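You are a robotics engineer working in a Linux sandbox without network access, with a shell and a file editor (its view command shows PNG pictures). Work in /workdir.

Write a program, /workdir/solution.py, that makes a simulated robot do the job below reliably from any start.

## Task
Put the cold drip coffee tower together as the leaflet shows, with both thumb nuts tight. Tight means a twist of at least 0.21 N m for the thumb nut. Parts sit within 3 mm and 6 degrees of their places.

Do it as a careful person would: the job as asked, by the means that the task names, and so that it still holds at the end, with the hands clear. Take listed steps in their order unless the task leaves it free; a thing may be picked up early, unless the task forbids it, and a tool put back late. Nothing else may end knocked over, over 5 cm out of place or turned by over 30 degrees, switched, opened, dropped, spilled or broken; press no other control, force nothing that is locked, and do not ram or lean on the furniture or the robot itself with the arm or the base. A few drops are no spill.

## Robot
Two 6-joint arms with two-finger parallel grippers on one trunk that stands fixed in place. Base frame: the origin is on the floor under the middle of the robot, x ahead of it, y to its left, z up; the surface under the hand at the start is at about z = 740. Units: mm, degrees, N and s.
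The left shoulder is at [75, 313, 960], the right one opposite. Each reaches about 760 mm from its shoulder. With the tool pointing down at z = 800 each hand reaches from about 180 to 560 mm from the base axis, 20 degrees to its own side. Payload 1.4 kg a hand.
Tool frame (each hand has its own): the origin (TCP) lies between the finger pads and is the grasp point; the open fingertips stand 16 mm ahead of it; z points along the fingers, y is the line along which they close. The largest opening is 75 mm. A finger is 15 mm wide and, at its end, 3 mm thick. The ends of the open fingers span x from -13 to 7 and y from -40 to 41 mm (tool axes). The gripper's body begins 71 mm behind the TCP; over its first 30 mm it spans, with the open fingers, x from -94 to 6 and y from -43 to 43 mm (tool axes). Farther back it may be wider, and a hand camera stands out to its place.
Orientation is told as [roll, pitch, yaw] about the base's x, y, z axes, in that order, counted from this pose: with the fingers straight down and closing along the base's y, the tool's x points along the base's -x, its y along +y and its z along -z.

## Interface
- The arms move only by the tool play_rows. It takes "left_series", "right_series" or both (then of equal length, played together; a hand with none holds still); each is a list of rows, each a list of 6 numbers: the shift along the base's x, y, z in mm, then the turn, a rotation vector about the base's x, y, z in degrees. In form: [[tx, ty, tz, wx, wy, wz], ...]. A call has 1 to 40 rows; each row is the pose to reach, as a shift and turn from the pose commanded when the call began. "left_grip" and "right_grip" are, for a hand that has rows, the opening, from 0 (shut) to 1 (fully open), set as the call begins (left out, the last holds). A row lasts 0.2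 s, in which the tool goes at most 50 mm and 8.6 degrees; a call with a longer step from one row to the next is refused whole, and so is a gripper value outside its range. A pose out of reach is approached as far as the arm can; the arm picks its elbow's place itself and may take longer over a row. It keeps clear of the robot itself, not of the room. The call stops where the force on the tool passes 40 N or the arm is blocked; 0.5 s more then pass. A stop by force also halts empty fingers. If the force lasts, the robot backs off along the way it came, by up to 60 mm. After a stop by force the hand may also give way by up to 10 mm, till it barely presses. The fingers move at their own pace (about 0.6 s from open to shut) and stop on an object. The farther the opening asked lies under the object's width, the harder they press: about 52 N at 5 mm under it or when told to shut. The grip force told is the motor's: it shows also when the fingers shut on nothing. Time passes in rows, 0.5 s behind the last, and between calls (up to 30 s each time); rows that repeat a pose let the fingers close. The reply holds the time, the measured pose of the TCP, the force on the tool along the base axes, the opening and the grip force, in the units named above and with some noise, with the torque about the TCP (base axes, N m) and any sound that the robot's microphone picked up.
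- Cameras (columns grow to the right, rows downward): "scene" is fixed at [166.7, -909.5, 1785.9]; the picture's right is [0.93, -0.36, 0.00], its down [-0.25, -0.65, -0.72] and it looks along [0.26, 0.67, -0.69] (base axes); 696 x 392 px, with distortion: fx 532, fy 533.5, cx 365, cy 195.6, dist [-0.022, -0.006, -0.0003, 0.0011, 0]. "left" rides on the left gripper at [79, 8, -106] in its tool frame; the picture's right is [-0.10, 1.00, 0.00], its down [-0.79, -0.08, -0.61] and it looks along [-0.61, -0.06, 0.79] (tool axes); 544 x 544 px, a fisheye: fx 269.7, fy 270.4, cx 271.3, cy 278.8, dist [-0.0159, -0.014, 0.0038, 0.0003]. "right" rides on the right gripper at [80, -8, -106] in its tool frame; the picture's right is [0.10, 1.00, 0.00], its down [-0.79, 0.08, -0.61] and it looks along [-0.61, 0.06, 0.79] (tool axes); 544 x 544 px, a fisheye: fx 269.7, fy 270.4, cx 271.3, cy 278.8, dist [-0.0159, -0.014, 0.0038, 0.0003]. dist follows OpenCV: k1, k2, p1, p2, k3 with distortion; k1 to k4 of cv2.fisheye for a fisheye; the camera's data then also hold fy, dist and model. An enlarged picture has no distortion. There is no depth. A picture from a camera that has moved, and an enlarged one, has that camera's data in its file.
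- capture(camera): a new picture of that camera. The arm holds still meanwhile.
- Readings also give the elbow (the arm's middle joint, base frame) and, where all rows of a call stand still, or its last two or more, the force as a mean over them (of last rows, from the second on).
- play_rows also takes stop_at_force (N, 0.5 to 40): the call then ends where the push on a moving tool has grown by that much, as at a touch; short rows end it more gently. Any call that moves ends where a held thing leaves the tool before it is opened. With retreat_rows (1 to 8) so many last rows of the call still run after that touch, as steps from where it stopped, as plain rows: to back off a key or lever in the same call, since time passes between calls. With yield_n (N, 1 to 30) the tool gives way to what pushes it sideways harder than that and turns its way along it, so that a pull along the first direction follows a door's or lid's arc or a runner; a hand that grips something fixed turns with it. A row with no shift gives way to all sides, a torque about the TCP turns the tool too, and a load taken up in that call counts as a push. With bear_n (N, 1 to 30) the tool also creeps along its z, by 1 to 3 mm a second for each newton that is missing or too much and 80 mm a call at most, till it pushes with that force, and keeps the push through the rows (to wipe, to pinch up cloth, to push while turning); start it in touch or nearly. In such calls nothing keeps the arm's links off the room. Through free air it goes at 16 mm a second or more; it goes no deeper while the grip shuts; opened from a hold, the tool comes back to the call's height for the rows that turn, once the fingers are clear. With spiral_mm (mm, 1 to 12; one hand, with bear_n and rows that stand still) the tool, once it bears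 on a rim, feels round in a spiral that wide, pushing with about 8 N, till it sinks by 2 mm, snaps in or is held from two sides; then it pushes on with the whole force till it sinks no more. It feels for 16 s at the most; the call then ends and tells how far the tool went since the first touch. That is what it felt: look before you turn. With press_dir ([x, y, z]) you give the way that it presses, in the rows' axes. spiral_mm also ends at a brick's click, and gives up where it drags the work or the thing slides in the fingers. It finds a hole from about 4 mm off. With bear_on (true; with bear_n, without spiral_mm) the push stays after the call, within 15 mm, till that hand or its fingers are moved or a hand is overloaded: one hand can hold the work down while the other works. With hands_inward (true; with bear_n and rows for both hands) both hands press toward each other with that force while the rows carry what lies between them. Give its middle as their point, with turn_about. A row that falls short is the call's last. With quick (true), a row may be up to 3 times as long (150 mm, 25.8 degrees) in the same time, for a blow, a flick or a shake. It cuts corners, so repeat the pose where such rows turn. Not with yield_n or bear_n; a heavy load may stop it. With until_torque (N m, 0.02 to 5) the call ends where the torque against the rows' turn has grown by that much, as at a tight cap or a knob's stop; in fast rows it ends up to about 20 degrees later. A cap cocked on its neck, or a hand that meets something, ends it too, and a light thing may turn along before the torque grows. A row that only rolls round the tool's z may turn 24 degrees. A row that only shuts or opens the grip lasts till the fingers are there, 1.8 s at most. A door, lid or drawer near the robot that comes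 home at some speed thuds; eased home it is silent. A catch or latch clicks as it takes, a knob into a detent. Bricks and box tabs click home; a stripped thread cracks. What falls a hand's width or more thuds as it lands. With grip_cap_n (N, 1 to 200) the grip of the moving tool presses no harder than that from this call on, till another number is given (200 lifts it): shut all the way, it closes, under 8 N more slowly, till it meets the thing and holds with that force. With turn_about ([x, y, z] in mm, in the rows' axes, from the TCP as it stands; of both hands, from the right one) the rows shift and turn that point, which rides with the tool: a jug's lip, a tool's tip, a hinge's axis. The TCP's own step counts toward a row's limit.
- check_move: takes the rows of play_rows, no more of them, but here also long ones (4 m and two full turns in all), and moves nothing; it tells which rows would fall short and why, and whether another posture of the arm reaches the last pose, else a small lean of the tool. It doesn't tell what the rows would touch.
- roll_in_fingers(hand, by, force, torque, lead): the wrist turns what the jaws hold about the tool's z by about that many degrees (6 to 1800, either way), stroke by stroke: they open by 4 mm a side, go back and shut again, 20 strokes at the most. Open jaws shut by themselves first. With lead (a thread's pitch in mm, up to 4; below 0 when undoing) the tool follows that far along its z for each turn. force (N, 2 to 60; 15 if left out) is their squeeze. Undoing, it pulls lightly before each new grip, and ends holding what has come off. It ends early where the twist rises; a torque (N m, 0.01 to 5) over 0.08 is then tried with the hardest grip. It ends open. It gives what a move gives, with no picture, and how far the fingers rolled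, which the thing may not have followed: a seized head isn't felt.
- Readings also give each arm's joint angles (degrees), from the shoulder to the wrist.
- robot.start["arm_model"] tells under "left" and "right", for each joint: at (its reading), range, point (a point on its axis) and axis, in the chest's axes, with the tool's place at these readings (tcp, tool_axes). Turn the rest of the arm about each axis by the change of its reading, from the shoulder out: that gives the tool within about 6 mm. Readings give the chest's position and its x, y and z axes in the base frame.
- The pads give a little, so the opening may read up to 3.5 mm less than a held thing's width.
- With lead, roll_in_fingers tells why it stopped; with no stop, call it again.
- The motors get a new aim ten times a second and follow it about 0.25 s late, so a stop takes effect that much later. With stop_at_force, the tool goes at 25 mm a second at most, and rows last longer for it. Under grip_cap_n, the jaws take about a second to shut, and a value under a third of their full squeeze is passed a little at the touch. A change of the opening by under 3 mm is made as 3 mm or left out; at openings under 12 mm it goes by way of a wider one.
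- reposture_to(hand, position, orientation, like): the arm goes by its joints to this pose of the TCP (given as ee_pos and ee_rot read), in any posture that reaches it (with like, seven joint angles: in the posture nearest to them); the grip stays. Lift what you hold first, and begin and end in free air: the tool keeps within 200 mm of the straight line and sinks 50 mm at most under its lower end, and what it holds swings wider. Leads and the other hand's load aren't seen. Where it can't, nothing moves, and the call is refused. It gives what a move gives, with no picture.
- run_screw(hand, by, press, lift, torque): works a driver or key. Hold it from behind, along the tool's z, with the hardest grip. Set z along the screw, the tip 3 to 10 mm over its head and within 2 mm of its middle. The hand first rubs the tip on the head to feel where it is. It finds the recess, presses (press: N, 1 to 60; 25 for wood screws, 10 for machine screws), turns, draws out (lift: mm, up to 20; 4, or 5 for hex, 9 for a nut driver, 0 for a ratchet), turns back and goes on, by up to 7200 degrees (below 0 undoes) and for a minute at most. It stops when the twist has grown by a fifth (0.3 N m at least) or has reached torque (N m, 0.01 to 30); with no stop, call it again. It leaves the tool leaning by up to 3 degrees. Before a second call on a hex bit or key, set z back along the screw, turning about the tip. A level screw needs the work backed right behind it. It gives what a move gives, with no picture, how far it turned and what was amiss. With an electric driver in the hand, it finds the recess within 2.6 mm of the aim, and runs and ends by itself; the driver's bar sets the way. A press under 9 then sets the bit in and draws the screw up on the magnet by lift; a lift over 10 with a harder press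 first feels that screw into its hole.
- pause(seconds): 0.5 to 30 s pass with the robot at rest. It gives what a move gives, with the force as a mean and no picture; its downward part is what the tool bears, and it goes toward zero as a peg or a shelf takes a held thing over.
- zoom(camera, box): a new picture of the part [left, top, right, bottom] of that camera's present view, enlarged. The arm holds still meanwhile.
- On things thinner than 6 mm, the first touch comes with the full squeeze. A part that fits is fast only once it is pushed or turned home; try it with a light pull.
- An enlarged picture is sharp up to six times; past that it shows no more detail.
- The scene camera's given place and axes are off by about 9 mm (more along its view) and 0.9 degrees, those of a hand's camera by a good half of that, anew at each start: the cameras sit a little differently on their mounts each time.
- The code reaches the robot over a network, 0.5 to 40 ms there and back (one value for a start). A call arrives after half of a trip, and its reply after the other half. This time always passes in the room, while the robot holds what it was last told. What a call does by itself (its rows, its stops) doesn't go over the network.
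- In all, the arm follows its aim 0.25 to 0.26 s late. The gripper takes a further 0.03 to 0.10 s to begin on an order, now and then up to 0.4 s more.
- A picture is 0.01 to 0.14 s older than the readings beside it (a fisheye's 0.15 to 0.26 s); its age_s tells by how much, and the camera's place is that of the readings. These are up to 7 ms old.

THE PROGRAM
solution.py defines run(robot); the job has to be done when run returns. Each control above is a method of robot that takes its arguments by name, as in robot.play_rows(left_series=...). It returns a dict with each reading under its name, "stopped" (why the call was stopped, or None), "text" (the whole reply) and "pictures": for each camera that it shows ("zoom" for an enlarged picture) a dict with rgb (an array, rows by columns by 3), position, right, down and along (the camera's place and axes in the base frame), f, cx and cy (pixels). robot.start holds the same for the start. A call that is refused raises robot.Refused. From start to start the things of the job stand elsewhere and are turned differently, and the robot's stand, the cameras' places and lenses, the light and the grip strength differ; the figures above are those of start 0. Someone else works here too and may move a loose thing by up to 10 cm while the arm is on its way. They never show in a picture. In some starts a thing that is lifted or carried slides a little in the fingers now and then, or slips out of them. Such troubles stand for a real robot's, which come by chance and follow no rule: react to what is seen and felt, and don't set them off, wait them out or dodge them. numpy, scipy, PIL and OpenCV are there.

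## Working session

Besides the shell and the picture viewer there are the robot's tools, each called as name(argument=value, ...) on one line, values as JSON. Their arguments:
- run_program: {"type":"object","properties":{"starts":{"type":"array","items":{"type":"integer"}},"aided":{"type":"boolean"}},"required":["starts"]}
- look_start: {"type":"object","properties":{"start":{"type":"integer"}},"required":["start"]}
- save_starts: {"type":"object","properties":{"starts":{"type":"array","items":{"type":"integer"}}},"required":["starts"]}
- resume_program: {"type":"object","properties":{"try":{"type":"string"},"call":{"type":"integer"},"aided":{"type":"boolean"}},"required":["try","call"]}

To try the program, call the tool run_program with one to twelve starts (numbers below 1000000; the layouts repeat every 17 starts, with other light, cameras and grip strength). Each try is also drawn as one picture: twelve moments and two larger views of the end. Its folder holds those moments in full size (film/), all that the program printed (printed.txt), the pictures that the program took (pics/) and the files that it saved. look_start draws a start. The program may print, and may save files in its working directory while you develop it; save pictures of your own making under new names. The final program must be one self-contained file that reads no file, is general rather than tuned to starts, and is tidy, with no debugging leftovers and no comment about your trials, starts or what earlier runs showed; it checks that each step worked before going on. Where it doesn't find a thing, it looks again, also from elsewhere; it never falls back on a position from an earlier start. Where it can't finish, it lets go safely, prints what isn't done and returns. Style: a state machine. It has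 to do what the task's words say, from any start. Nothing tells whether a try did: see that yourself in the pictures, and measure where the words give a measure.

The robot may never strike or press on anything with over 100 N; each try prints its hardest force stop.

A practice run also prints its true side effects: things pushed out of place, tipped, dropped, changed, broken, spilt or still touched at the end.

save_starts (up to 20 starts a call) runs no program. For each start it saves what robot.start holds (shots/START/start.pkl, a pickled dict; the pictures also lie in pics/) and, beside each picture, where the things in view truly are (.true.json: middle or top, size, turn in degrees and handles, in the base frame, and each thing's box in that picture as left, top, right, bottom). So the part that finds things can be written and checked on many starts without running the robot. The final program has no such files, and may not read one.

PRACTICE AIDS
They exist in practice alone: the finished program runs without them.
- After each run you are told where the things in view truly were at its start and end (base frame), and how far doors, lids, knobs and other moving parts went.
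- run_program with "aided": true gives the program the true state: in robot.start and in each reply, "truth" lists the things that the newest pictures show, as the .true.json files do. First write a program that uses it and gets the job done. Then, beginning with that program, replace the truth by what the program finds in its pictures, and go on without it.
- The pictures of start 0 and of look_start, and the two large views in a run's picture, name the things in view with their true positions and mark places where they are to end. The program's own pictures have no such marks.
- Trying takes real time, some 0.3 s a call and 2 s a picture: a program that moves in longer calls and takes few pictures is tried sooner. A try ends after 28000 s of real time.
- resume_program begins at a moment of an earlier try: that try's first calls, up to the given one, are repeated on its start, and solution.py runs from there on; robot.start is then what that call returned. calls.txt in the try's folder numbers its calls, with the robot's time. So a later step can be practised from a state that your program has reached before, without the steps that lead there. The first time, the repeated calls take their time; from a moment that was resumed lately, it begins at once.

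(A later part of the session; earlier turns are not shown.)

```bash
cd /workdir && wc -l src/* dev/* && cat src/00_head.py src/10_geometry.py src/20_shapes.py
```

```text
     11 src/00_head.py
    115 src/10_geometry.py
    252 src/20_shapes.py
    202 src/30_camera.py
    168 src/35_finder.py
    243 src/40_arm.py
    177 src/50_room.py
     91 src/55_grips.py
     85 src/60_eyes.py
    133 src/70_hands.py
    117 src/75_base.py
     32 dev/a6.py
     16 dev/am.py
    564 dev/basefits.pkl
     29 dev/col.py
   1978 dev/colours.pkl
     46 dev/fingers.py
     86 dev/kin0.py
     11 dev/lay2.py
     20 dev/layouts.py
      3 dev/lib.py
      3 dev/log.sh
   2096 dev/m.png
   2917 dev/m2.png
      3 dev/mk.sh
     12 dev/mont.py
     12 dev/mv.py
     50 dev/obs.pkl
    155 dev/obs6.pkl
    156 dev/obs7.pkl
     33 dev/reg.py
     18 dev/reg2.py
      3 dev/res.sh
   9335 dev/scenes0.png
   7033 dev/scenes12.png
   9018 dev/scenes6.png
     14 dev/see.py
     10 dev/state.py
      8 dev/t.py
     10 dev/t2.py
     18 dev/tb.py
     48 dev/tf.py
     75 dev/tools.py
     37 dev/tune.py
    248 dev/v0.py
      7 dev/why.py
     32 dev/wrap.py
     59 dev/x1.py
     18 dev/x2.py
     61 dev/x3.py
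  35868 total
"""Puts the cold drip coffee tower together as its leaflet shows."""
from collections import namedtuple
from copy import copy
from functools import lru_cache

import cv2
import numpy as np
from scipy.spatial import ConvexHull
from scipy.spatial.transform import Rotation

cv2.setNumThreads(1)
# ----------------------------------------------------------------------------------------------
# Rigid motions. Lengths are mm, angles degrees, poses 4 x 4 matrices (or stacks of them).
# ----------------------------------------------------------------------------------------------

EX, EY, UP = np.eye(3)


def norm(v):
    return np.sqrt(np.sum(np.square(v), axis=-1))


def unit(v):
    return v / np.maximum(norm(v), 1e-9)[..., None]


def dot(a, b):
    return np.sum(a * b, axis=-1)


def turn(vector):
    """The rotation matrix of a rotation vector."""
    vector = np.radians(np.asarray(vector, float))
    return Rotation.from_rotvec(vector.reshape(-1, 3)).as_matrix().reshape(vector.shape + (3,))


def turn_vector(matrix):
    flat = Rotation.from_matrix(matrix.reshape(-1, 3, 3)).as_rotvec()
    return np.degrees(flat).reshape(matrix.shape[:-1])


def turn_onto(a, b):
    """The shortest rotation that takes direction a to direction b."""
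    axis = np.cross(a, b)
    angle = np.degrees(np.arctan2(norm(axis), dot(a, b)))
    axis = np.where(norm(axis)[..., None] > 1e-9, axis, np.cross(a, [0.6, 0.8, 1e-3]))
    return turn(unit(axis) * angle[..., None])


def angle_between(a, b):
    return np.degrees(np.arctan2(norm(np.cross(a, b)), dot(a, b)))


def pose(rotation=np.eye(3), place=(0.0, 0.0, 0.0)):
    rotation, place = np.asarray(rotation, float), np.asarray(place, float)
    result = np.zeros(np.broadcast_shapes(rotation.shape[:-2], place.shape[:-1]) + (4, 4))
    result[..., :3, :3], result[..., :3, 3], result[..., 3, 3] = rotation, place, 1.0
    return result


def shift(x, y=None, z=None):
    return pose(place=x if y is None else np.stack(np.broadcast_arrays(x, y, z), -1))


def spin(angle, axis=UP):
    return pose(turn(np.multiply.outer(angle, axis)))


def inverse(p):
    back = np.swapaxes(p[..., :3, :3], -1, -2)
    return pose(back, -(back @ p[..., :3, 3:])[..., 0])


def apply(p, points):
    """Points (n, 3) or one point, moved by a pose or by each of a stack of poses."""
    points = np.asarray(points, float)
    if points.ndim == 1:
        return p[..., :3, :3] @ points + p[..., :3, 3]
    return points @ np.swapaxes(p[..., :3, :3], -1, -2) + p[..., None, :3, 3]


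def nudged(p, step, about=(0.0, 0.0, 0.0)):
    """p shifted by step[:3] and turned by step[3:] about its own point `about`."""
    step = np.asarray(step, float)
    rotation = turn(step[..., 3:]) @ p[..., :3, :3]
    return pose(rotation, apply(p, about) + step[..., :3] - rotation @ np.asarray(about, float))


def difference(p, q, about=(0.0, 0.0, 0.0)):
    """The step by which nudged() takes q to p."""
    rotation = p[..., :3, :3] @ np.swapaxes(q[..., :3, :3], -1, -2)
    return np.concatenate([apply(p, about) - apply(q, about), turn_vector(rotation)], -1)


def blend(p, q, share):
    return nudged(p, np.multiply.outer(share, difference(q, p)))


def drawn_back(tool, distance):
    return tool @ shift(0, 0, -np.asarray(distance, float))


def raised(place, height):
    return shift(0, 0, np.asarray(height, float)) @ place


def heading(v):
    return np.degrees(np.arctan2(v[..., 1], v[..., 0]))


def wrapped(angle, period=360.0):
    return (angle + period / 2) % period - period / 2


def grid(*axes):
    """All combinations of the given values, one a row."""
    return np.stack(np.meshgrid(*axes, indexing="ij"), -1).reshape(-1, len(axes)).astype(float)


def spaced(low, high, step):
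    return np.linspace(low, high, int(np.ceil((high - low) / step)) + 1)


def circle(count):
    angle = np.arange(count) * 2 * np.pi / count
    return np.stack([np.cos(angle), np.sin(angle), 0 * angle], 1)
# ----------------------------------------------------------------------------------------------
# The shapes of the things. Each has its origin in the middle of its underside.
# ----------------------------------------------------------------------------------------------

TABLE = 740.0
BOARD_THICKNESS = 8.0
PLATE, ROD_X, ROD_TOP = 22.0, 72.0, 226.0

Outline = namedtuple("Outline", "points along outward weight")


class Shape:
    """The edges that a camera may see on a thing, and the tubes and boxes that it fills."""

    def __init__(self, name, colour):
        self.name, self.colour = name, colour
        self.edges, self.tubes, self.boxes, self.skin = [], [], [], []

    def edge(self, points, along, face, other_face, rounding, weight, crease):
        """Points where two faces meet. crease is their weight when both faces are in sight."""
        inward = (face + other_face) / (1 + dot(face, other_face))[..., None]
        columns = np.broadcast_arrays(points - rounding * inward, along, face, other_face,
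                                      np.array([rounding, weight, crease], float))
        self.edges.append(np.hstack(columns))
        return self

    def line(self, start, end, face, other_face, rounding=0.0, weight=1.0, crease=1.0, step=5.0):
        start, end = np.array(start, float), np.array(end, float)
        count = max(2, int(norm(end - start) / step))
        points = start + np.outer((np.arange(count) + 0.5) / count, end - start)
        return self.edge(points, unit(end - start), face, other_face, rounding, weight, crease)

    def ring(self, radius, z, slopes, rounding=0.0, weight=1.0, crease=0.5, x=0.0):
        """A round edge. slopes tell where its faces look: 0 outward, 90 up, 180 inward."""
        out = circle(int(np.clip(radius * 2.4, 16, 56)))
        faces = [out * np.cos(a) + UP * np.sin(a) for a in np.radians(slopes)]
        return self.edge(out * radius + [x, 0, z], np.cross(UP, out), *faces, rounding, weight,
                         crease)

    def tube(self, bore, radius, low, high, rounding=0.5, weight=1.0, foot=0.5, rim=1.0, x=0.0,
             step=2.5):
        """foot and rim tell how plainly its lower and its upper edge show."""
        self.tubes.append((x, bore, radius, low, high))
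        self.ring(radius, high, (0, 90), rounding, weight * rim, weight * rim * 0.4, x)
        self.ring(radius, low, (-90, 0), rounding, weight * foot, weight * foot * 0.4, x)
        if bore:
            self.ring(bore, high, (90, 180), rounding / 2, weight * 0.6, weight * 0.4, x)
            self.ring(bore, low, (180, 270), rounding / 2, weight * 0.3, weight * 0.2, x)
        for way in (UP, -UP):
            self.line([x, 0, low + rounding + 0.5], [x, 0, high - rounding - 0.5], 0 * UP, 0 * UP,
                      radius, weight, 0.0, step)
            self.edges[-1][:, 3:6] = way
        around = circle(max(4, int(radius)))
        self.skin += [around * radius + [x, 0, z] for z in spaced(low, high, 7)]
        self.skin += [circle(int(r) + 1) * r + [x, 0, z] for z in (low, high)
                      for r in np.arange(bore, radius - 5, 8)]
        return self

    def box(self, length, width, high, rounding, foot, crease):
        size = np.array([length / 2, width / 2, high])
        self.boxes.append((size * [-1, -1, 0], size))
        corners = size * [[1, 1, 1], [-1, 1, 1], [-1, -1, 1], [1, -1, 1]]
        faces = [EY, -EX, -EY, EX]
        step = max(5.0, length / 40)
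        for i, (a, b) in enumerate(zip(corners, np.roll(corners, -1, 0))):
            inset, down = unit(b - a) * 2, UP * high
            self.line(a + inset, b - inset, faces[i], UP, rounding, 1.0, crease, step)
            self.line(a + inset - down, b - inset - down, faces[i], -UP, rounding, foot,
                      foot * crease, step)
            self.line(b - down + 2 * UP, b - 2 * UP, faces[i], faces[i - 3], rounding, 1, crease, 3)
        inner = grid(*(spaced(low, top, 9) for low, top in zip(*self.boxes[-1])))
        self.skin.append(inner[np.any((np.abs(inner) > size - 0.1), 1)])
        return self

    def done(self, middle, core):
        """core: points that show the thing's colour from whichever side it is seen."""
        self.edges, self.skin = np.vstack(self.edges), np.vstack(self.skin)
        self.middle, self.core = UP * middle, np.array(core, float)
        self.radius = norm(self.skin - self.middle).max()
        self.height = self.skin[:, 2].max()
        self.round = not self.boxes
        return self

    def joined(self, other, offset):
        """This shape with another one fixed on it."""
        shape = copy(self)
        shape.edges = np.vstack([self.edges, other.edges + np.r_[offset, np.zeros(12)]])
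        shape.skin = np.vstack([self.skin, other.skin + offset])
        shape.boxes = self.boxes + [(low + offset, high + offset) for low, high in other.boxes]
        shape.tubes = self.tubes + [tuple(np.add(tube, [offset[0], 0, 0, offset[2], offset[2]]))
                                    for tube in other.tubes]
        return shape

    def distance(self, points):
        """How far points lie outside the thing."""
        gaps = [np.max(np.maximum(low - points, points - high), -1) for low, high in self.boxes]
        for x, bore, radius, low, high in self.tubes:
            off, z = np.hypot(points[..., 0] - x, points[..., 1]), points[..., 2]
            side = np.maximum(off - radius, bore - off) if bore else off - radius
            gaps.append(np.maximum(side, np.maximum(low - z, z - high)))
        return np.min(gaps, 0)

    def hides(self, points, eye, grown=0.0):
        """Which of the points the thing hides from the eye."""
        length, ray = norm(eye - points), unit(eye - points) + 1e-9

        def between(start, way, low, high):
            a, b = (low - start) / way, (high - start) / way
            return np.minimum(a, b), np.maximum(a, b)

        def within(start, radius):
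            a, b = dot(ray[:, :2], ray[:, :2]), dot(start, ray[:, :2])
            half = np.sqrt(np.maximum(b * b - a * (dot(start, start) - radius ** 2), 0))
            return (-b - half) / a, (-b + half) / a

        hidden = np.zeros(len(points), bool)
        for x, bore, radius, low, high in self.tubes:
            start = points[:, :2] - [x, 0]
            a, b = between(points[:, 2], ray[:, 2], low - grown, high + grown)
            c, d = within(start, radius + grown)
            enter, leave = np.maximum(np.maximum(a, c), 1), np.minimum(np.minimum(b, d), length)
            inside = np.maximum(leave - enter, 0)
            if bore:
                c, d = within(start, bore - grown)
                inside -= np.maximum(np.minimum(leave, d) - np.maximum(enter, c), 0)
            hidden |= inside > 0.2
        for low, high in self.boxes:
            a, b = between(points, ray, low - grown + 0.5, high + grown - 0.5)
            hidden |= np.minimum(b.min(1), length) - np.maximum(a.max(1), 1) > 0.2
        return hidden

    def outline(self, eye):
        """The edges that are in sight from the eye, which is given in the thing's own axes."""
        centre, along, face, other_face, rest = np.split(self.edges, 5, 1)
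        rounding, weight, crease = rest.T
        sight, both = eye - centre, face + other_face
        shown, other_shown = dot(sight, face) > 0, dot(sight, other_face) > 0
        outward = unit(np.cross(along, sight))
        outward *= np.where(dot(outward, both) < 0, -1, 1)[:, None]
        across = sight - along * dot(sight, along)[:, None]
        lean = np.minimum(rounding / norm(across), 1)[:, None]
        grazed = outward * np.sqrt(1 - lean ** 2) + unit(across) * lean
        folded = shown & other_shown
        points = centre + rounding[:, None] * np.where(folded[:, None], unit(both), grazed)
        weight = np.where(folded, crease, weight) * (shown | other_shown | (norm(both) == 0))
        keep = np.flatnonzero(weight > 0)
        keep = keep[~self.hides(points[keep], eye, -0.45)]
        return Outline(points[keep], along[keep], outward[keep], weight[keep])


def rings_of(radii, heights, count=6):
    return np.vstack([circle(count) * r + UP * z for r in radii for z in heights])


def base_shape():
    shape = Shape("base", "walnut").box(200, 110, PLATE, 2.6, 0.0, 0.3)
    shape.tube(28.8, 35.4, PLATE - 1, PLATE + 7.4, 1.1, 0.7, 0.0)
    shape.ring(35.4, PLATE, (-1, 1), weight=0).ring(28.8, PLATE, (179, 181), weight=0)
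    for x in (-ROD_X, ROD_X):
        shape.tube(0, 4, PLATE + 2, ROD_TOP - 3, 0.0, foot=0, rim=0, x=x, step=4.0)
        shape.ring(3, ROD_TOP, (0, 90), 0.2, 2, 1, x).ring(4, ROD_TOP - 8, (-1, 1), 0, 0, 2, x)
        shape.skin.append(circle(4) * 3 + [x, 0, ROD_TOP])
    return shape.done(60, grid([-88, -52, 52, 88], [-42, -15, 15, 42], [PLATE]))


def shelf_shape():
    shape = Shape("shelf", "walnut").box(180, 56, 12, 0.6, 0.15, 0.5)
    for x, radius in ((-ROD_X, 4.6), (0, 19.5), (ROD_X, 4.6)):
        shape.ring(radius, 12, (90, 180), 0.0, 1.0, 0.7, x)
        shape.ring(radius, 0, (180, 270), 0.0, 0.0, 0.0, x)
    return shape.done(6, grid([-82, -55, -32, 32, 55, 82], [-19, 19], [6]))


def beaker_shape(name, colour, radius, height):
    shape = Shape(name, colour).tube(0, 18, 0, 20, 0.8).tube(0, radius, 20, 24, 0.6)
    shape.tube(radius - 3, radius, 24, height, 0.6)
    return shape.done(height / 2 + 4, rings_of([radius - 8], [26, height / 2 + 8, height - 8]))


BASE = base_shape()
SHELF = shelf_shape()
BOARD = (Shape("board", "tan").box(220, 270, BOARD_THICKNESS, 0.6, 0.5, 0.3)
         .done(4, grid(spaced(-96, 96, 48), spaced(-120, 120, 48), [BOARD_THICKNESS])))
SLEEVE = (Shape("sleeve", "black").tube(4.9, 10, 0, 86, 1.0)
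          .done(43, rings_of([5], spaced(8, 78, 14), 3)))
NUT = (Shape("thumb nut", "brass").tube(4.6, 9.2, 0, 4.5, 0.3, 0.5, 1.0)
       .tube(4.6, 14, 4, 16, 1.4, foot=1.0, step=1.5).done(9, rings_of([9.5], [7, 13])))
CARAFE = (Shape("carafe", "red").tube(0, 26, 0, 2, weight=0).tube(0, 27.7, 1.5, 41, 0.8, rim=0)
          .tube(24.6, 28.1, 40.3, 54.5, 0.0, 1.5, 1.0).tube(24.6, 27.7, 54, 66, 0.3, foot=0.0)
          .done(33, rings_of([28], [47], 16)))
CUP = beaker_shape("filter cup", "cream", 26, 56)
TANK = beaker_shape("tank", "blue", 28, 82)
SIEVE = (Shape("sieve", "black").tube(0, 22, 0, 3, 0.3).tube(0, 2.5, 3, 34, 0.0, 1.0, 0.0, step=2)
         .tube(0, 7, 34, 48, 2.0, 2.0, 1.0, step=1.5).done(20, rings_of([3.5], [38, 44], 4)))
LID = (Shape("lid", "walnut").tube(0, 24.3, 0, 5.5, 0.5, 0.5).tube(0, 29, 5, 13, 2.0, foot=1.0)
       .tube(0, 9, 13, 31, 3.0, 0.7, 0.0, step=1.5).done(13, rings_of([12, 22], [10], 8)))


# The hand, as convex pieces in the tool's axes.

FULL_OPENING = 75.0
FINGER_TIP = 16.0


@lru_cache(maxsize=None)
def hand_pieces(opening):
    """The corners of the fingers, the body, the motor, the camera's stick and the camera."""
    tip = [(6, 16, 3), (-5, 16, 3), (-21, 0, 4), (-55, -24, 9), (8, -24, 10)]
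    root = [(8, -20, 9), (-55, -24, 9), (-95, -36, 9), (-95, -47, 20), (8, -47, 22)]
    pieces = [np.array([(x, side * (opening / 2 + y), z) for x, z, thick in corners
                        for y in (0, thick)], float) for side in (1, -1) for corners in (tip, root)]
    half = max(44, opening / 2 + 22)
    pieces.append(grid([-95, 8], [-half, half], [-72, -45]))
    pieces.append(grid([-95, -15], [-44, 44], [-101, -72]))
    pieces.append(np.vstack([circle(8) * 33 + [-44, 0, z] for z in (-200, -72)]))
    pieces.append(grid([-15, 72], [-14, 14], [-122, -109]))
    pieces.append(grid([72, 98], [-20, 20], [-127, -101]))
    return pieces


@lru_cache(maxsize=None)
def hand_planes(opening):
    """For each piece, its faces as rows (normal, offset)."""
    return [np.unique(ConvexHull(piece).equations.round(5), axis=0)
            for piece in hand_pieces(opening)]


def hand_hides(points, eye, opening):
    """Which of the points the fingers and the body hide from the eye; all in the tool's axes."""
    hidden = np.zeros(len(points), bool)
    for planes in hand_planes(round(opening))[:-3]:
        at_eye = planes[:, :3] @ eye + planes[:, 3] - 1.5
        at_point = points @ planes[:, :3].T + planes[:, 3] - 1.5
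        crossing = at_eye / (at_eye - at_point + 1e-9)
        enter = np.where(at_point < at_eye, crossing, 0).max(1)
        leave = np.where(at_point >= at_eye, crossing, 1).min(1)
        hidden |= np.maximum(enter, 0) < np.minimum(leave, 1)
    return hidden


def finger_shape(opening):
    """The edges of the fingers' ends that their own camera sees."""
    shape = Shape("fingers", "black")
    edges = [((6, 3.1, 15), (8.2, 5.9, -12)), ((8.5, 6.1, -14), (8.5, 8.6, -20)),
             ((6, 0.6, 16), (6, 2.5, 16)), ((5, 0, 16), (-4.2, 0, 16)),
             ((-6, 0, 15.1), (-21, 0, -2.1))]
    for side in (1, -1):
        for ends in edges:
            start, end = (np.array(ends) + EY * opening / 2) * [1, side, 1]
            shape.line(start, end, 0 * UP, 0 * UP, step=norm(end - start) / 8.5)
            shape.skin.append([start, end])
    return shape.done(8, [[0, 0, 0]])
```

```bash
cd /workdir && cat src/30_camera.py src/35_finder.py
```

```text
# ----------------------------------------------------------------------------------------------
# Cameras, and fitting shapes to the edges in their pictures.
# ----------------------------------------------------------------------------------------------

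Fit = namedtuple("Fit", "pose quality in_sight firmness")


def sample(image, pixels):
    """The image's values at an array of pixels."""
    flat = pixels.reshape(len(pixels), -1, 2).astype(np.float32)
    values = cv2.remap(image, flat, None, cv2.INTER_LINEAR, borderMode=cv2.BORDER_REPLICATE)
    return values.reshape(pixels.shape[:-1] + (-1,))


class Picture:
    """One picture and its lens. Points are given in the camera's axes."""

    def __init__(self, data):
        self.rgb = np.asarray(data["rgb"])
        self.size = np.array(self.rgb.shape[1::-1])
        self.focal = np.array([data["f"], data.get("fy", data["f"])])
        self.centre = np.array([data["cx"], data["cy"]]) - 0.5
        self.fisheye, self.distortion = data.get("model") == "fisheye", data.get("dist")
        u, _, v = np.linalg.svd(np.stack([data["right"], data["down"], data["along"]], 1))
        self.told = pose(u @ v, data["position"])
        self.cache = {}

    def project(self, points):
        k = self.distortion
        if self.fisheye:
            off = np.hypot(points[..., 0], points[..., 1]) + 1e-9
            angle = np.arctan2(off, points[..., 2])
            bent = angle * np.polyval([*k[::-1], 1], np.minimum(angle ** 2, 1.7))
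            flat = points[..., :2] * (bent / off)[..., None]
        else:
            flat = points[..., :2] / np.maximum(points[..., 2:], 1e-3)
            if k is not None:
                square = np.minimum(dot(flat, flat), 2)[..., None]
                flat = flat * (1 + square * (k[0] + square * k[1]))
        return flat * self.focal + self.centre

    def shows(self, pixels, margin=2):
        inside = np.all((pixels >= margin) & (pixels <= self.size - 1 - margin), -1)
        if self.fisheye:
            inside &= norm(pixels - self.centre) < 1.04 * self.focal[0] - margin
        return inside

    def blurred(self, blur):
        if blur not in self.cache:
            self.cache[blur] = cv2.GaussianBlur(self.rgb.astype(np.float32), (0, 0), blur)
        return self.cache[blur]

    def slopes(self, blur):
        """The way across the edge at each pixel, as a vector of twice its angle."""
        if ("slopes", blur) not in self.cache:
            level = np.log(self.blurred(blur) + 25)
            x, y = (cv2.Sobel(level, cv2.CV_32F, *order) / 8 for order in ((1, 0), (0, 1)))
            doubled = np.stack([(x * x - y * y).sum(2), (2 * x * y).sum(2)], -1)
            strength = (np.sqrt(norm(doubled)) * blur)[..., None]
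            self.cache["slopes", blur] = unit(doubled * 1e4) * strength / (strength + 0.06)
        return self.cache["slopes", blur]

    def edges_near(self, points, along, outward, reach):
        """For each point, its three strongest edges within reach: how far out, and how strong."""
        pixels = self.project(points)
        tangent = unit(self.project(points + along * 0.1) - pixels)
        normal = tangent[:, ::-1] * [-1, 1]
        scale = dot(self.project(points + outward * 0.1) - pixels, normal) * 10
        span = max(reach * np.median(np.abs(scale)), 2.5)
        step = max(1.0, span / 14)
        offsets = np.arange(-int(span / step) - 3, int(span / step) + 4) * step
        line = pixels[:, None] + normal[:, None] * offsets[:, None]
        image = self.blurred(0.7 if step < 1.5 else 1.5 if step < 3 else 3.0)
        profile = sum(sample(image, line + tangent[:, None] * aside * step)
                      for aside in (-1.5, 0, 1.5)) / 3
        change = norm(profile[:, 2:] - profile[:, :-2])
        before, here, after = change[:, :-2], change[:, 1:-1], change[:, 2:]
        peak = (here >= before) & (here > after) & self.shows(line[:, 2:-2])
        strength = peak * here / (profile[:, 2:-2].mean(2) + 30)
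        finer = (0.5 * (before - after) / np.minimum(before - 2 * here + after, -1e-6))
        places = (offsets[2:-2] + step * finer.clip(-0.5, 0.5)) / scale[:, None]
        best = np.argsort(-strength, 1)[:, :3]
        return (np.take_along_axis(places, best, 1), np.take_along_axis(strength, best, 1),
                1 / np.abs(scale))


class View:
    """What a hand's camera shows from one place: the whole picture and enlarged parts of it."""

    def __init__(self, arm):
        self.arm = arm
        self.whole = Picture(arm.robot.capture(camera=arm.name)["pictures"][arm.name])
        self.pictures = [self.whole]
        arm.note(self.whole.told @ inverse(arm.mount))
        self.joints, self.slack, self.opening = arm.joints, arm.slack, arm.opening
        self.in_front, self.random = [], np.random.default_rng(0)
        self.locate()

    def locate(self):
        """Works out where the hand and the camera were, by what is known of the arm now."""
        self.tool = self.arm.true_pose(self.joints, self.slack)
        self.camera = self.tool @ self.arm.true_mount()
        self.eye, self.to_camera = self.camera[:3, 3], inverse(self.camera)

    def pixels(self, points):
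        return self.whole.project(apply(self.to_camera, points))

    def enlarge(self, points, margin=4):
        """Takes an enlarged picture of the points, as far as they are in the field of view."""
        pixels = self.pixels(points)
        pixels = pixels[self.whole.shows(pixels)]
        if len(pixels):
            self.enlarge_box(*(pixels.min(0) - margin), *(pixels.max(0) + margin + 1))

    def enlarge_box(self, *box):
        box = np.clip(box, 0, np.tile(self.whole.size, 2)).astype(int).tolist()
        try:
            reply = self.arm.robot.zoom(camera=self.arm.name, box=box)
        except self.arm.robot.Refused:
            return
        enlarged = self.pictures[:-1] + [Picture(reply["pictures"]["zoom"])]
        self.pictures = sorted(enlarged, key=lambda picture: -picture.focal[0]) + [self.whole]

    def open_to(self, points, things=None, grown=1.0):
        """Which points are in the picture and hidden neither by the hand nor by other things."""
        in_tool = inverse(self.tool)
        free = self.whole.shows(self.pixels(points))
        free[free] = ~hand_hides(apply(in_tool, points[free]), apply(in_tool, self.eye), self.opening)
        for shape, place in self.in_front if things is None else things:
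            sight, to_thing = unit(points - self.eye), apply(place, shape.middle) - self.eye
            near = np.flatnonzero(free & (norm(np.cross(sight, to_thing)) < shape.radius + 4))
            if len(near):
                own = inverse(place)
                free[near] = ~shape.hides(apply(own, points[near]), apply(own, self.eye), grown)
        return free

    def outline(self, shape, place):
        """The shape's edges in sight, in the base frame, and the share of them that this is."""
        points, along, outward, weight = shape.outline(apply(inverse(place), self.eye))
        points, back = apply(place, points), place[:3, :3].T
        keep = np.ones(len(points), bool) if shape.name == "fingers" else self.open_to(points)
        return (Outline(points[keep], along[keep] @ back, outward[keep] @ back, weight[keep]),
                weight[keep].sum() / max(weight.sum(), 1e-6))

    def match(self, shape, place, steps, blur, about=None):
        """The poses that the steps lead to, and how well the whole picture's edges suit each."""
        places = nudged(place, steps, shape.middle if about is None else about)
        (points, along, _, weight), _ = self.outline(shape, place)
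        if len(points) < 8:
            return places, np.zeros(len(places))
        some = np.linspace(0, len(points) - 1, min(len(points), 110)).astype(int)
        motion = self.to_camera @ places @ inverse(place)
        pixels = self.whole.project(apply(motion, points[some]))
        x, y = unit(self.whole.project(apply(motion, (points + along * 0.1)[some])) - pixels).T
        doubled = np.stack([y * y - x * x, -2 * x * y]).T
        support = dot(sample(self.whole.slopes(blur), pixels), doubled) * self.whole.shows(pixels)
        return places, support @ weight[some] / weight[some].sum()

    def measure(self, outline, reach):
        """edges_near for each point of an outline, from the sharpest picture that shows it."""
        points = apply(self.to_camera, outline.points)
        along, outward = (v @ self.camera[:3, :3] for v in (outline.along, outline.outward))
        places, strength = np.zeros((2, len(points), 3))
        pixel, left = np.ones(len(points)), np.ones(len(points), bool)
        for picture in self.pictures:
            i = np.flatnonzero(left & picture.shows(picture.project(points), 4))
            if len(i):
                left[i] = False
                places[i], strength[i], pixel[i] = picture.edges_near(points[i], along[i],
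                                                                      outward[i], reach)
        return places, strength, pixel

    def fit(self, shape, place, reaches, expected=None, spread=None):
        """Draws the shape onto the edges nearby, searching less far each round.

        expected and spread (six numbers, mm and degrees) give what is known beforehand.
        """
        known = np.diag(1 / np.square(np.full(6, 30.0) if spread is None else spread))
        for reach in reaches:
            outline, in_sight = self.outline(shape, place)
            if len(outline.points) < 12:
                return Fit(place, 0.0, in_sight, known)
            places, strength, pixel = self.measure(outline, reach)
            lever = outline.points - apply(place, shape.middle)
            effect = np.hstack([outline.outward, np.radians(np.cross(lever, outline.outward))])
            noise = np.hypot(0.35 * pixel, 0.12)[:, None]
            trust = strength / (strength + 0.12) * np.sqrt(
                strength / np.maximum(strength.max(1, keepdims=True), 1e-6))
            wanted = difference(place if expected is None else expected, place, shape.middle)
            step = np.zeros(6)
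            for share in (0.6, 0.45, 0.3, 0.22, 0.15, 0.15):
                width = np.maximum(np.maximum(reach, 2.5 * pixel[:, None]) * share, 1.3 * noise)
                miss = places - (effect @ step)[:, None]
                pull = trust / (1 + (miss / width) ** 2 / 2) ** 2
                chosen = np.arange(len(miss)), pull.argmax(1)
                weight = pull[chosen] * outline.weight / noise[:, 0] ** 2
                firmness = (effect.T * weight) @ effect
                step += np.linalg.solve(firmness + known + 0.01 * np.eye(6),
                                        effect.T @ (weight * miss[chosen]) + known @ (wanted - step))
            place = nudged(place, step, shape.middle)
        found = (strength / (strength + 0.06) * np.exp(-(miss / noise) ** 2 / 8)).max(1)
        return Fit(place, found @ outline.weight / outline.weight.sum(), in_sight, firmness)
# ----------------------------------------------------------------------------------------------
# Finding things: colour tells where to try a shape, and its edges decide.
# ----------------------------------------------------------------------------------------------

# Ranges of brightness, redness and yellowness, as logarithms and counted from the table's white.
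COLOURS = {
    "black": [(-4.0, -1.3), (-0.1, 0.27), (-0.2, 1.6)],
    "walnut": [(-1.7, -0.42), (0.22, 0.56), (0.15, 1.5)],
    "brass": [(-1.2, 0.2), (-0.2, 0.19), (0.8, 3.0)],
    "tan": [(-0.75, 0.2), (0.06, 0.22), (0.2, 0.8)],
    "red": [(-1.5, 0.1), (0.58, 2.0), (-0.1, 2.0)],
    "blue": [(-2.3, 0.0), (-1.0, -0.06), (-1.2, -0.1)],
    "cream": [(-1.1, -0.12), (0.0, 0.13), (0.02, 0.3)],
}
COLOUR_AXES = np.array([[1, 1, 0], [0, -1.18, 1], [0, 0.18, -1]])
COLOUR_SOFTNESS = np.array([0.07, 0.018, 0.04])
MAP_STEP = 3.0
MAP_X, MAP_Y = np.arange(160, 900, MAP_STEP), np.arange(-780, 660, MAP_STEP)
FARTHEST_THING = 790.0
GOOD_FIT = 0.5


def resting_ways(shape, tipped):
    """Rotations in which a shape may be found: as it normally stands, or tipped."""
    if not shape.round:
        yaws = hinge(np.arange(0, 180, 5), 2)
        if not tipped:
            return yaws
        return np.vstack([yaws @ turn(tip) for tip in ([10, 0, 0], [-10, 0, 0], [90, 0, 0])])
    if not tipped:
        return np.eye(3)[None]
    ways = [hinge(180, 1)]
    for tilt in (22, 45, 68, 90, 112, 140):
        count = int(np.clip(shape.radius * np.sin(np.radians(tilt)) * 0.6, 10, 26))
        ways += list(hinge(np.arange(count) * 360 / count, 2) @ hinge(tilt, 1))
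    return np.array(ways)


def table_white(view):
    points = grid(spaced(200, 360, 12), 0.7 * view.eye[1] + spaced(-150, 150, 12), [TABLE])
    pixels = view.pixels(points[view.open_to(points, [])])
    colours = sample(view.whole.blurred(0.7), pixels[None])[0]
    return np.median(colours[colours.sum(1) >= np.percentile(colours.sum(1), 60)], 0)


class Finder:
    """Searches one view for things that are not known yet."""

    def __init__(self, view, white, floor, known):
        self.view, self.floor, self.known = view, floor, list(known)
        self.tones = (np.log(view.whole.blurred(0.7) + 6) - np.log(white + 6)) @ COLOUR_AXES
        self.map = grid(MAP_X, MAP_Y, [TABLE + 4])
        self.map_pixels = view.pixels(self.map)
        self.unexplained = view.open_to(self.map, self.known)
        self.colours = {}

    def colour(self, name):
        """How well each pixel suits the colour, from 0 to 1."""
        if name not in self.colours:
            low, high = np.transpose(COLOURS[name])
            inside = np.minimum(self.tones - low, high - self.tones) / COLOUR_SOFTNESS
            self.colours[name] = np.prod(0.5 + 0.5 * np.tanh(inside / 2), -1).astype(np.float32)
        return self.colours[name]

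    def colour_share(self, shape, places):
        pixels = self.view.pixels(apply(places, shape.core))
        share = sample(self.colour(shape.colour), pixels)[..., 0].mean(-1)
        return np.minimum(share / {CARAFE: 0.35, BOARD: 0.7, CUP: 0.5}.get(shape, 0.75), 1.0)

    def explain(self, shape, place):
        self.known.append((shape, place))
        self.unexplained &= self.view.open_to(self.map, [(shape, place)], 3.0)

    def patches(self, shape, near):
        """For each patch of the shape's colour, points of the table that it may be seen before."""
        size = (len(MAP_X), len(MAP_Y))
        suits = sample(self.colour(shape.colour), self.map_pixels.reshape(size + (2,)))[..., 0]
        mask = (suits > 0.45) & self.unexplained.reshape(size)
        if near is not None:
            centre, radius = near
            sight = unit(self.map - self.view.eye)
            mask &= (norm(np.cross(sight, centre - self.view.eye)) < radius).reshape(size)
        hollow = norm(shape.core - shape.core.mean(0)).min()
        disc = cv2.getStructuringElement(cv2.MORPH_ELLIPSE, (2 * int(hollow / MAP_STEP) + 3,) * 2)
        mask = cv2.morphologyEx(mask.astype(np.uint8), cv2.MORPH_OPEN, np.ones((2, 2)))
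        count, labels = cv2.connectedComponents(cv2.dilate(mask, disc))
        areas = np.bincount(labels[mask > 0], minlength=count) * MAP_STEP ** 2
        least = 0.25 * np.prod(np.sort(np.ptp(shape.core, axis=0) + 6)[1:] * [0.6, 1])
        stride = 1 if shape.radius < 35 else 2 if shape.radius < 130 else 3
        points = self.map.reshape(size + (3,))[::stride, ::stride]
        return [points[labels[::stride, ::stride] == label] for label in np.argsort(-areas)[:8]
                if areas[label] > least]

    def guesses(self, shape, seeds, ways):
        """The likeliest poses of the shape, at rest, in front of these points of the table."""
        eye, found = self.view.eye, []
        for way in ways:
            centre, lowest = way @ shape.core.mean(0), (shape.skin @ way[2]).min()
            points = seeds
            for _ in range(2):
                height = (TABLE if shape in (BOARD, BASE) else self.floor(points)) - lowest + centre[2]
                points = eye + (seeds - eye) * ((height - eye[2]) / (seeds[:, 2] - eye[2]))[:, None]
            places = pose(way, points[points[:, 0] < FARTHEST_THING] - centre)
            if len(places) == 0:
                continue
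            share = self.colour_share(shape, places)
            best = np.argsort(-share + self.view.random.random(len(share)) * 0.15)[:160]
            places, share = places[best], share[best]
            if share[0] > 0.3:
                steps = difference(places, places[0], shape.middle)
                _, support = self.view.match(shape, places[0], steps, 1.0 + shape.radius / 70)
                merit = support * (0.3 + 0.7 * share)
                found += [(merit[i], places[i]) for i in np.argsort(-merit)[:8]]
        return distinct(shape, [place for _, place in sorted(found, key=lambda p: -p[0])], 7, 6)

    def merit(self, shape, fit):
        return (fit.quality * (0.5 + 0.5 * self.colour_share(shape, fit.pose[None])[0])
                * min(1.0, 0.4 + fit.in_sight))

    def best_fit(self, shape, guesses, slack=3.0):
        """Fits each guess, at first in the whole picture and then in an enlarged one."""
        view, tilt = self.view, np.degrees(4 * slack / shape.radius)
        spread = [25, 25, slack, tilt, tilt, 20]
        reaches = (shape.radius / 12 + slack, 5, 3)
        fits = [view.fit(shape, guess, reaches, guess, spread) for guess in guesses]
        fits = sorted(zip(fits, guesses), key=lambda pair: -self.merit(shape, pair[0]))[:4]
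        if not fits or self.merit(shape, fits[0][0]) < 0.7 * GOOD_FIT:
            return None
        if shape.radius < 100:
            view.enlarge(apply(fits[0][0].pose, shape.skin), 7)
        return max((view.fit(shape, fit.pose, (4, 2.5, 1.5, 1), guess, spread)
                    for fit, guess in fits), key=lambda fit: self.merit(shape, fit))

    def find(self, shape, tipped, count=1, near=None):
        """Up to count fits of the shape. near is a point and a distance to keep the search to."""
        found = []
        while len(found) < count:
            self.view.in_front = self.known
            fits = [self.best_fit(shape, self.guesses(shape, seeds, resting_ways(shape, tipped)))
                    for seeds in self.patches(shape, near)]
            fits = sorted((fit for fit in fits if fit), key=lambda fit: -self.merit(shape, fit))
            fresh = [fit for fit in fits if self.merit(shape, fit) > GOOD_FIT][:count - len(found)]
            for fit in fresh:
                self.explain(shape, fit.pose)
            found += fresh
            if not fresh:
                break
        return found


def apart(shape, place, other):
    """How far a shape is from one pose in the other, turns that leave it the same aside."""
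    if shape.round:
        ends = np.array([[0, 0, 0], [0, 0, shape.height]])
        lean = np.radians(angle_between(place[:3, 2], other[:3, 2])) * shape.radius * 0.7
        return max(norm(apply(place, ends) - apply(other, ends)).max(), lean)
    corner = shape.boxes[0][1]
    ends = np.array([corner, corner * [1, -1, 1]])
    return min(norm(apply(place, ends) - apply(other @ spin(a), ends)).max() for a in (0, 180))


def distinct(shape, places, distance, count):
    """The first few of the places that are apart from each other."""
    chosen = []
    for place in places:
        if len(chosen) < count and all(apart(shape, place, other) > distance for other in chosen):
            chosen.append(place)
    return chosen
```

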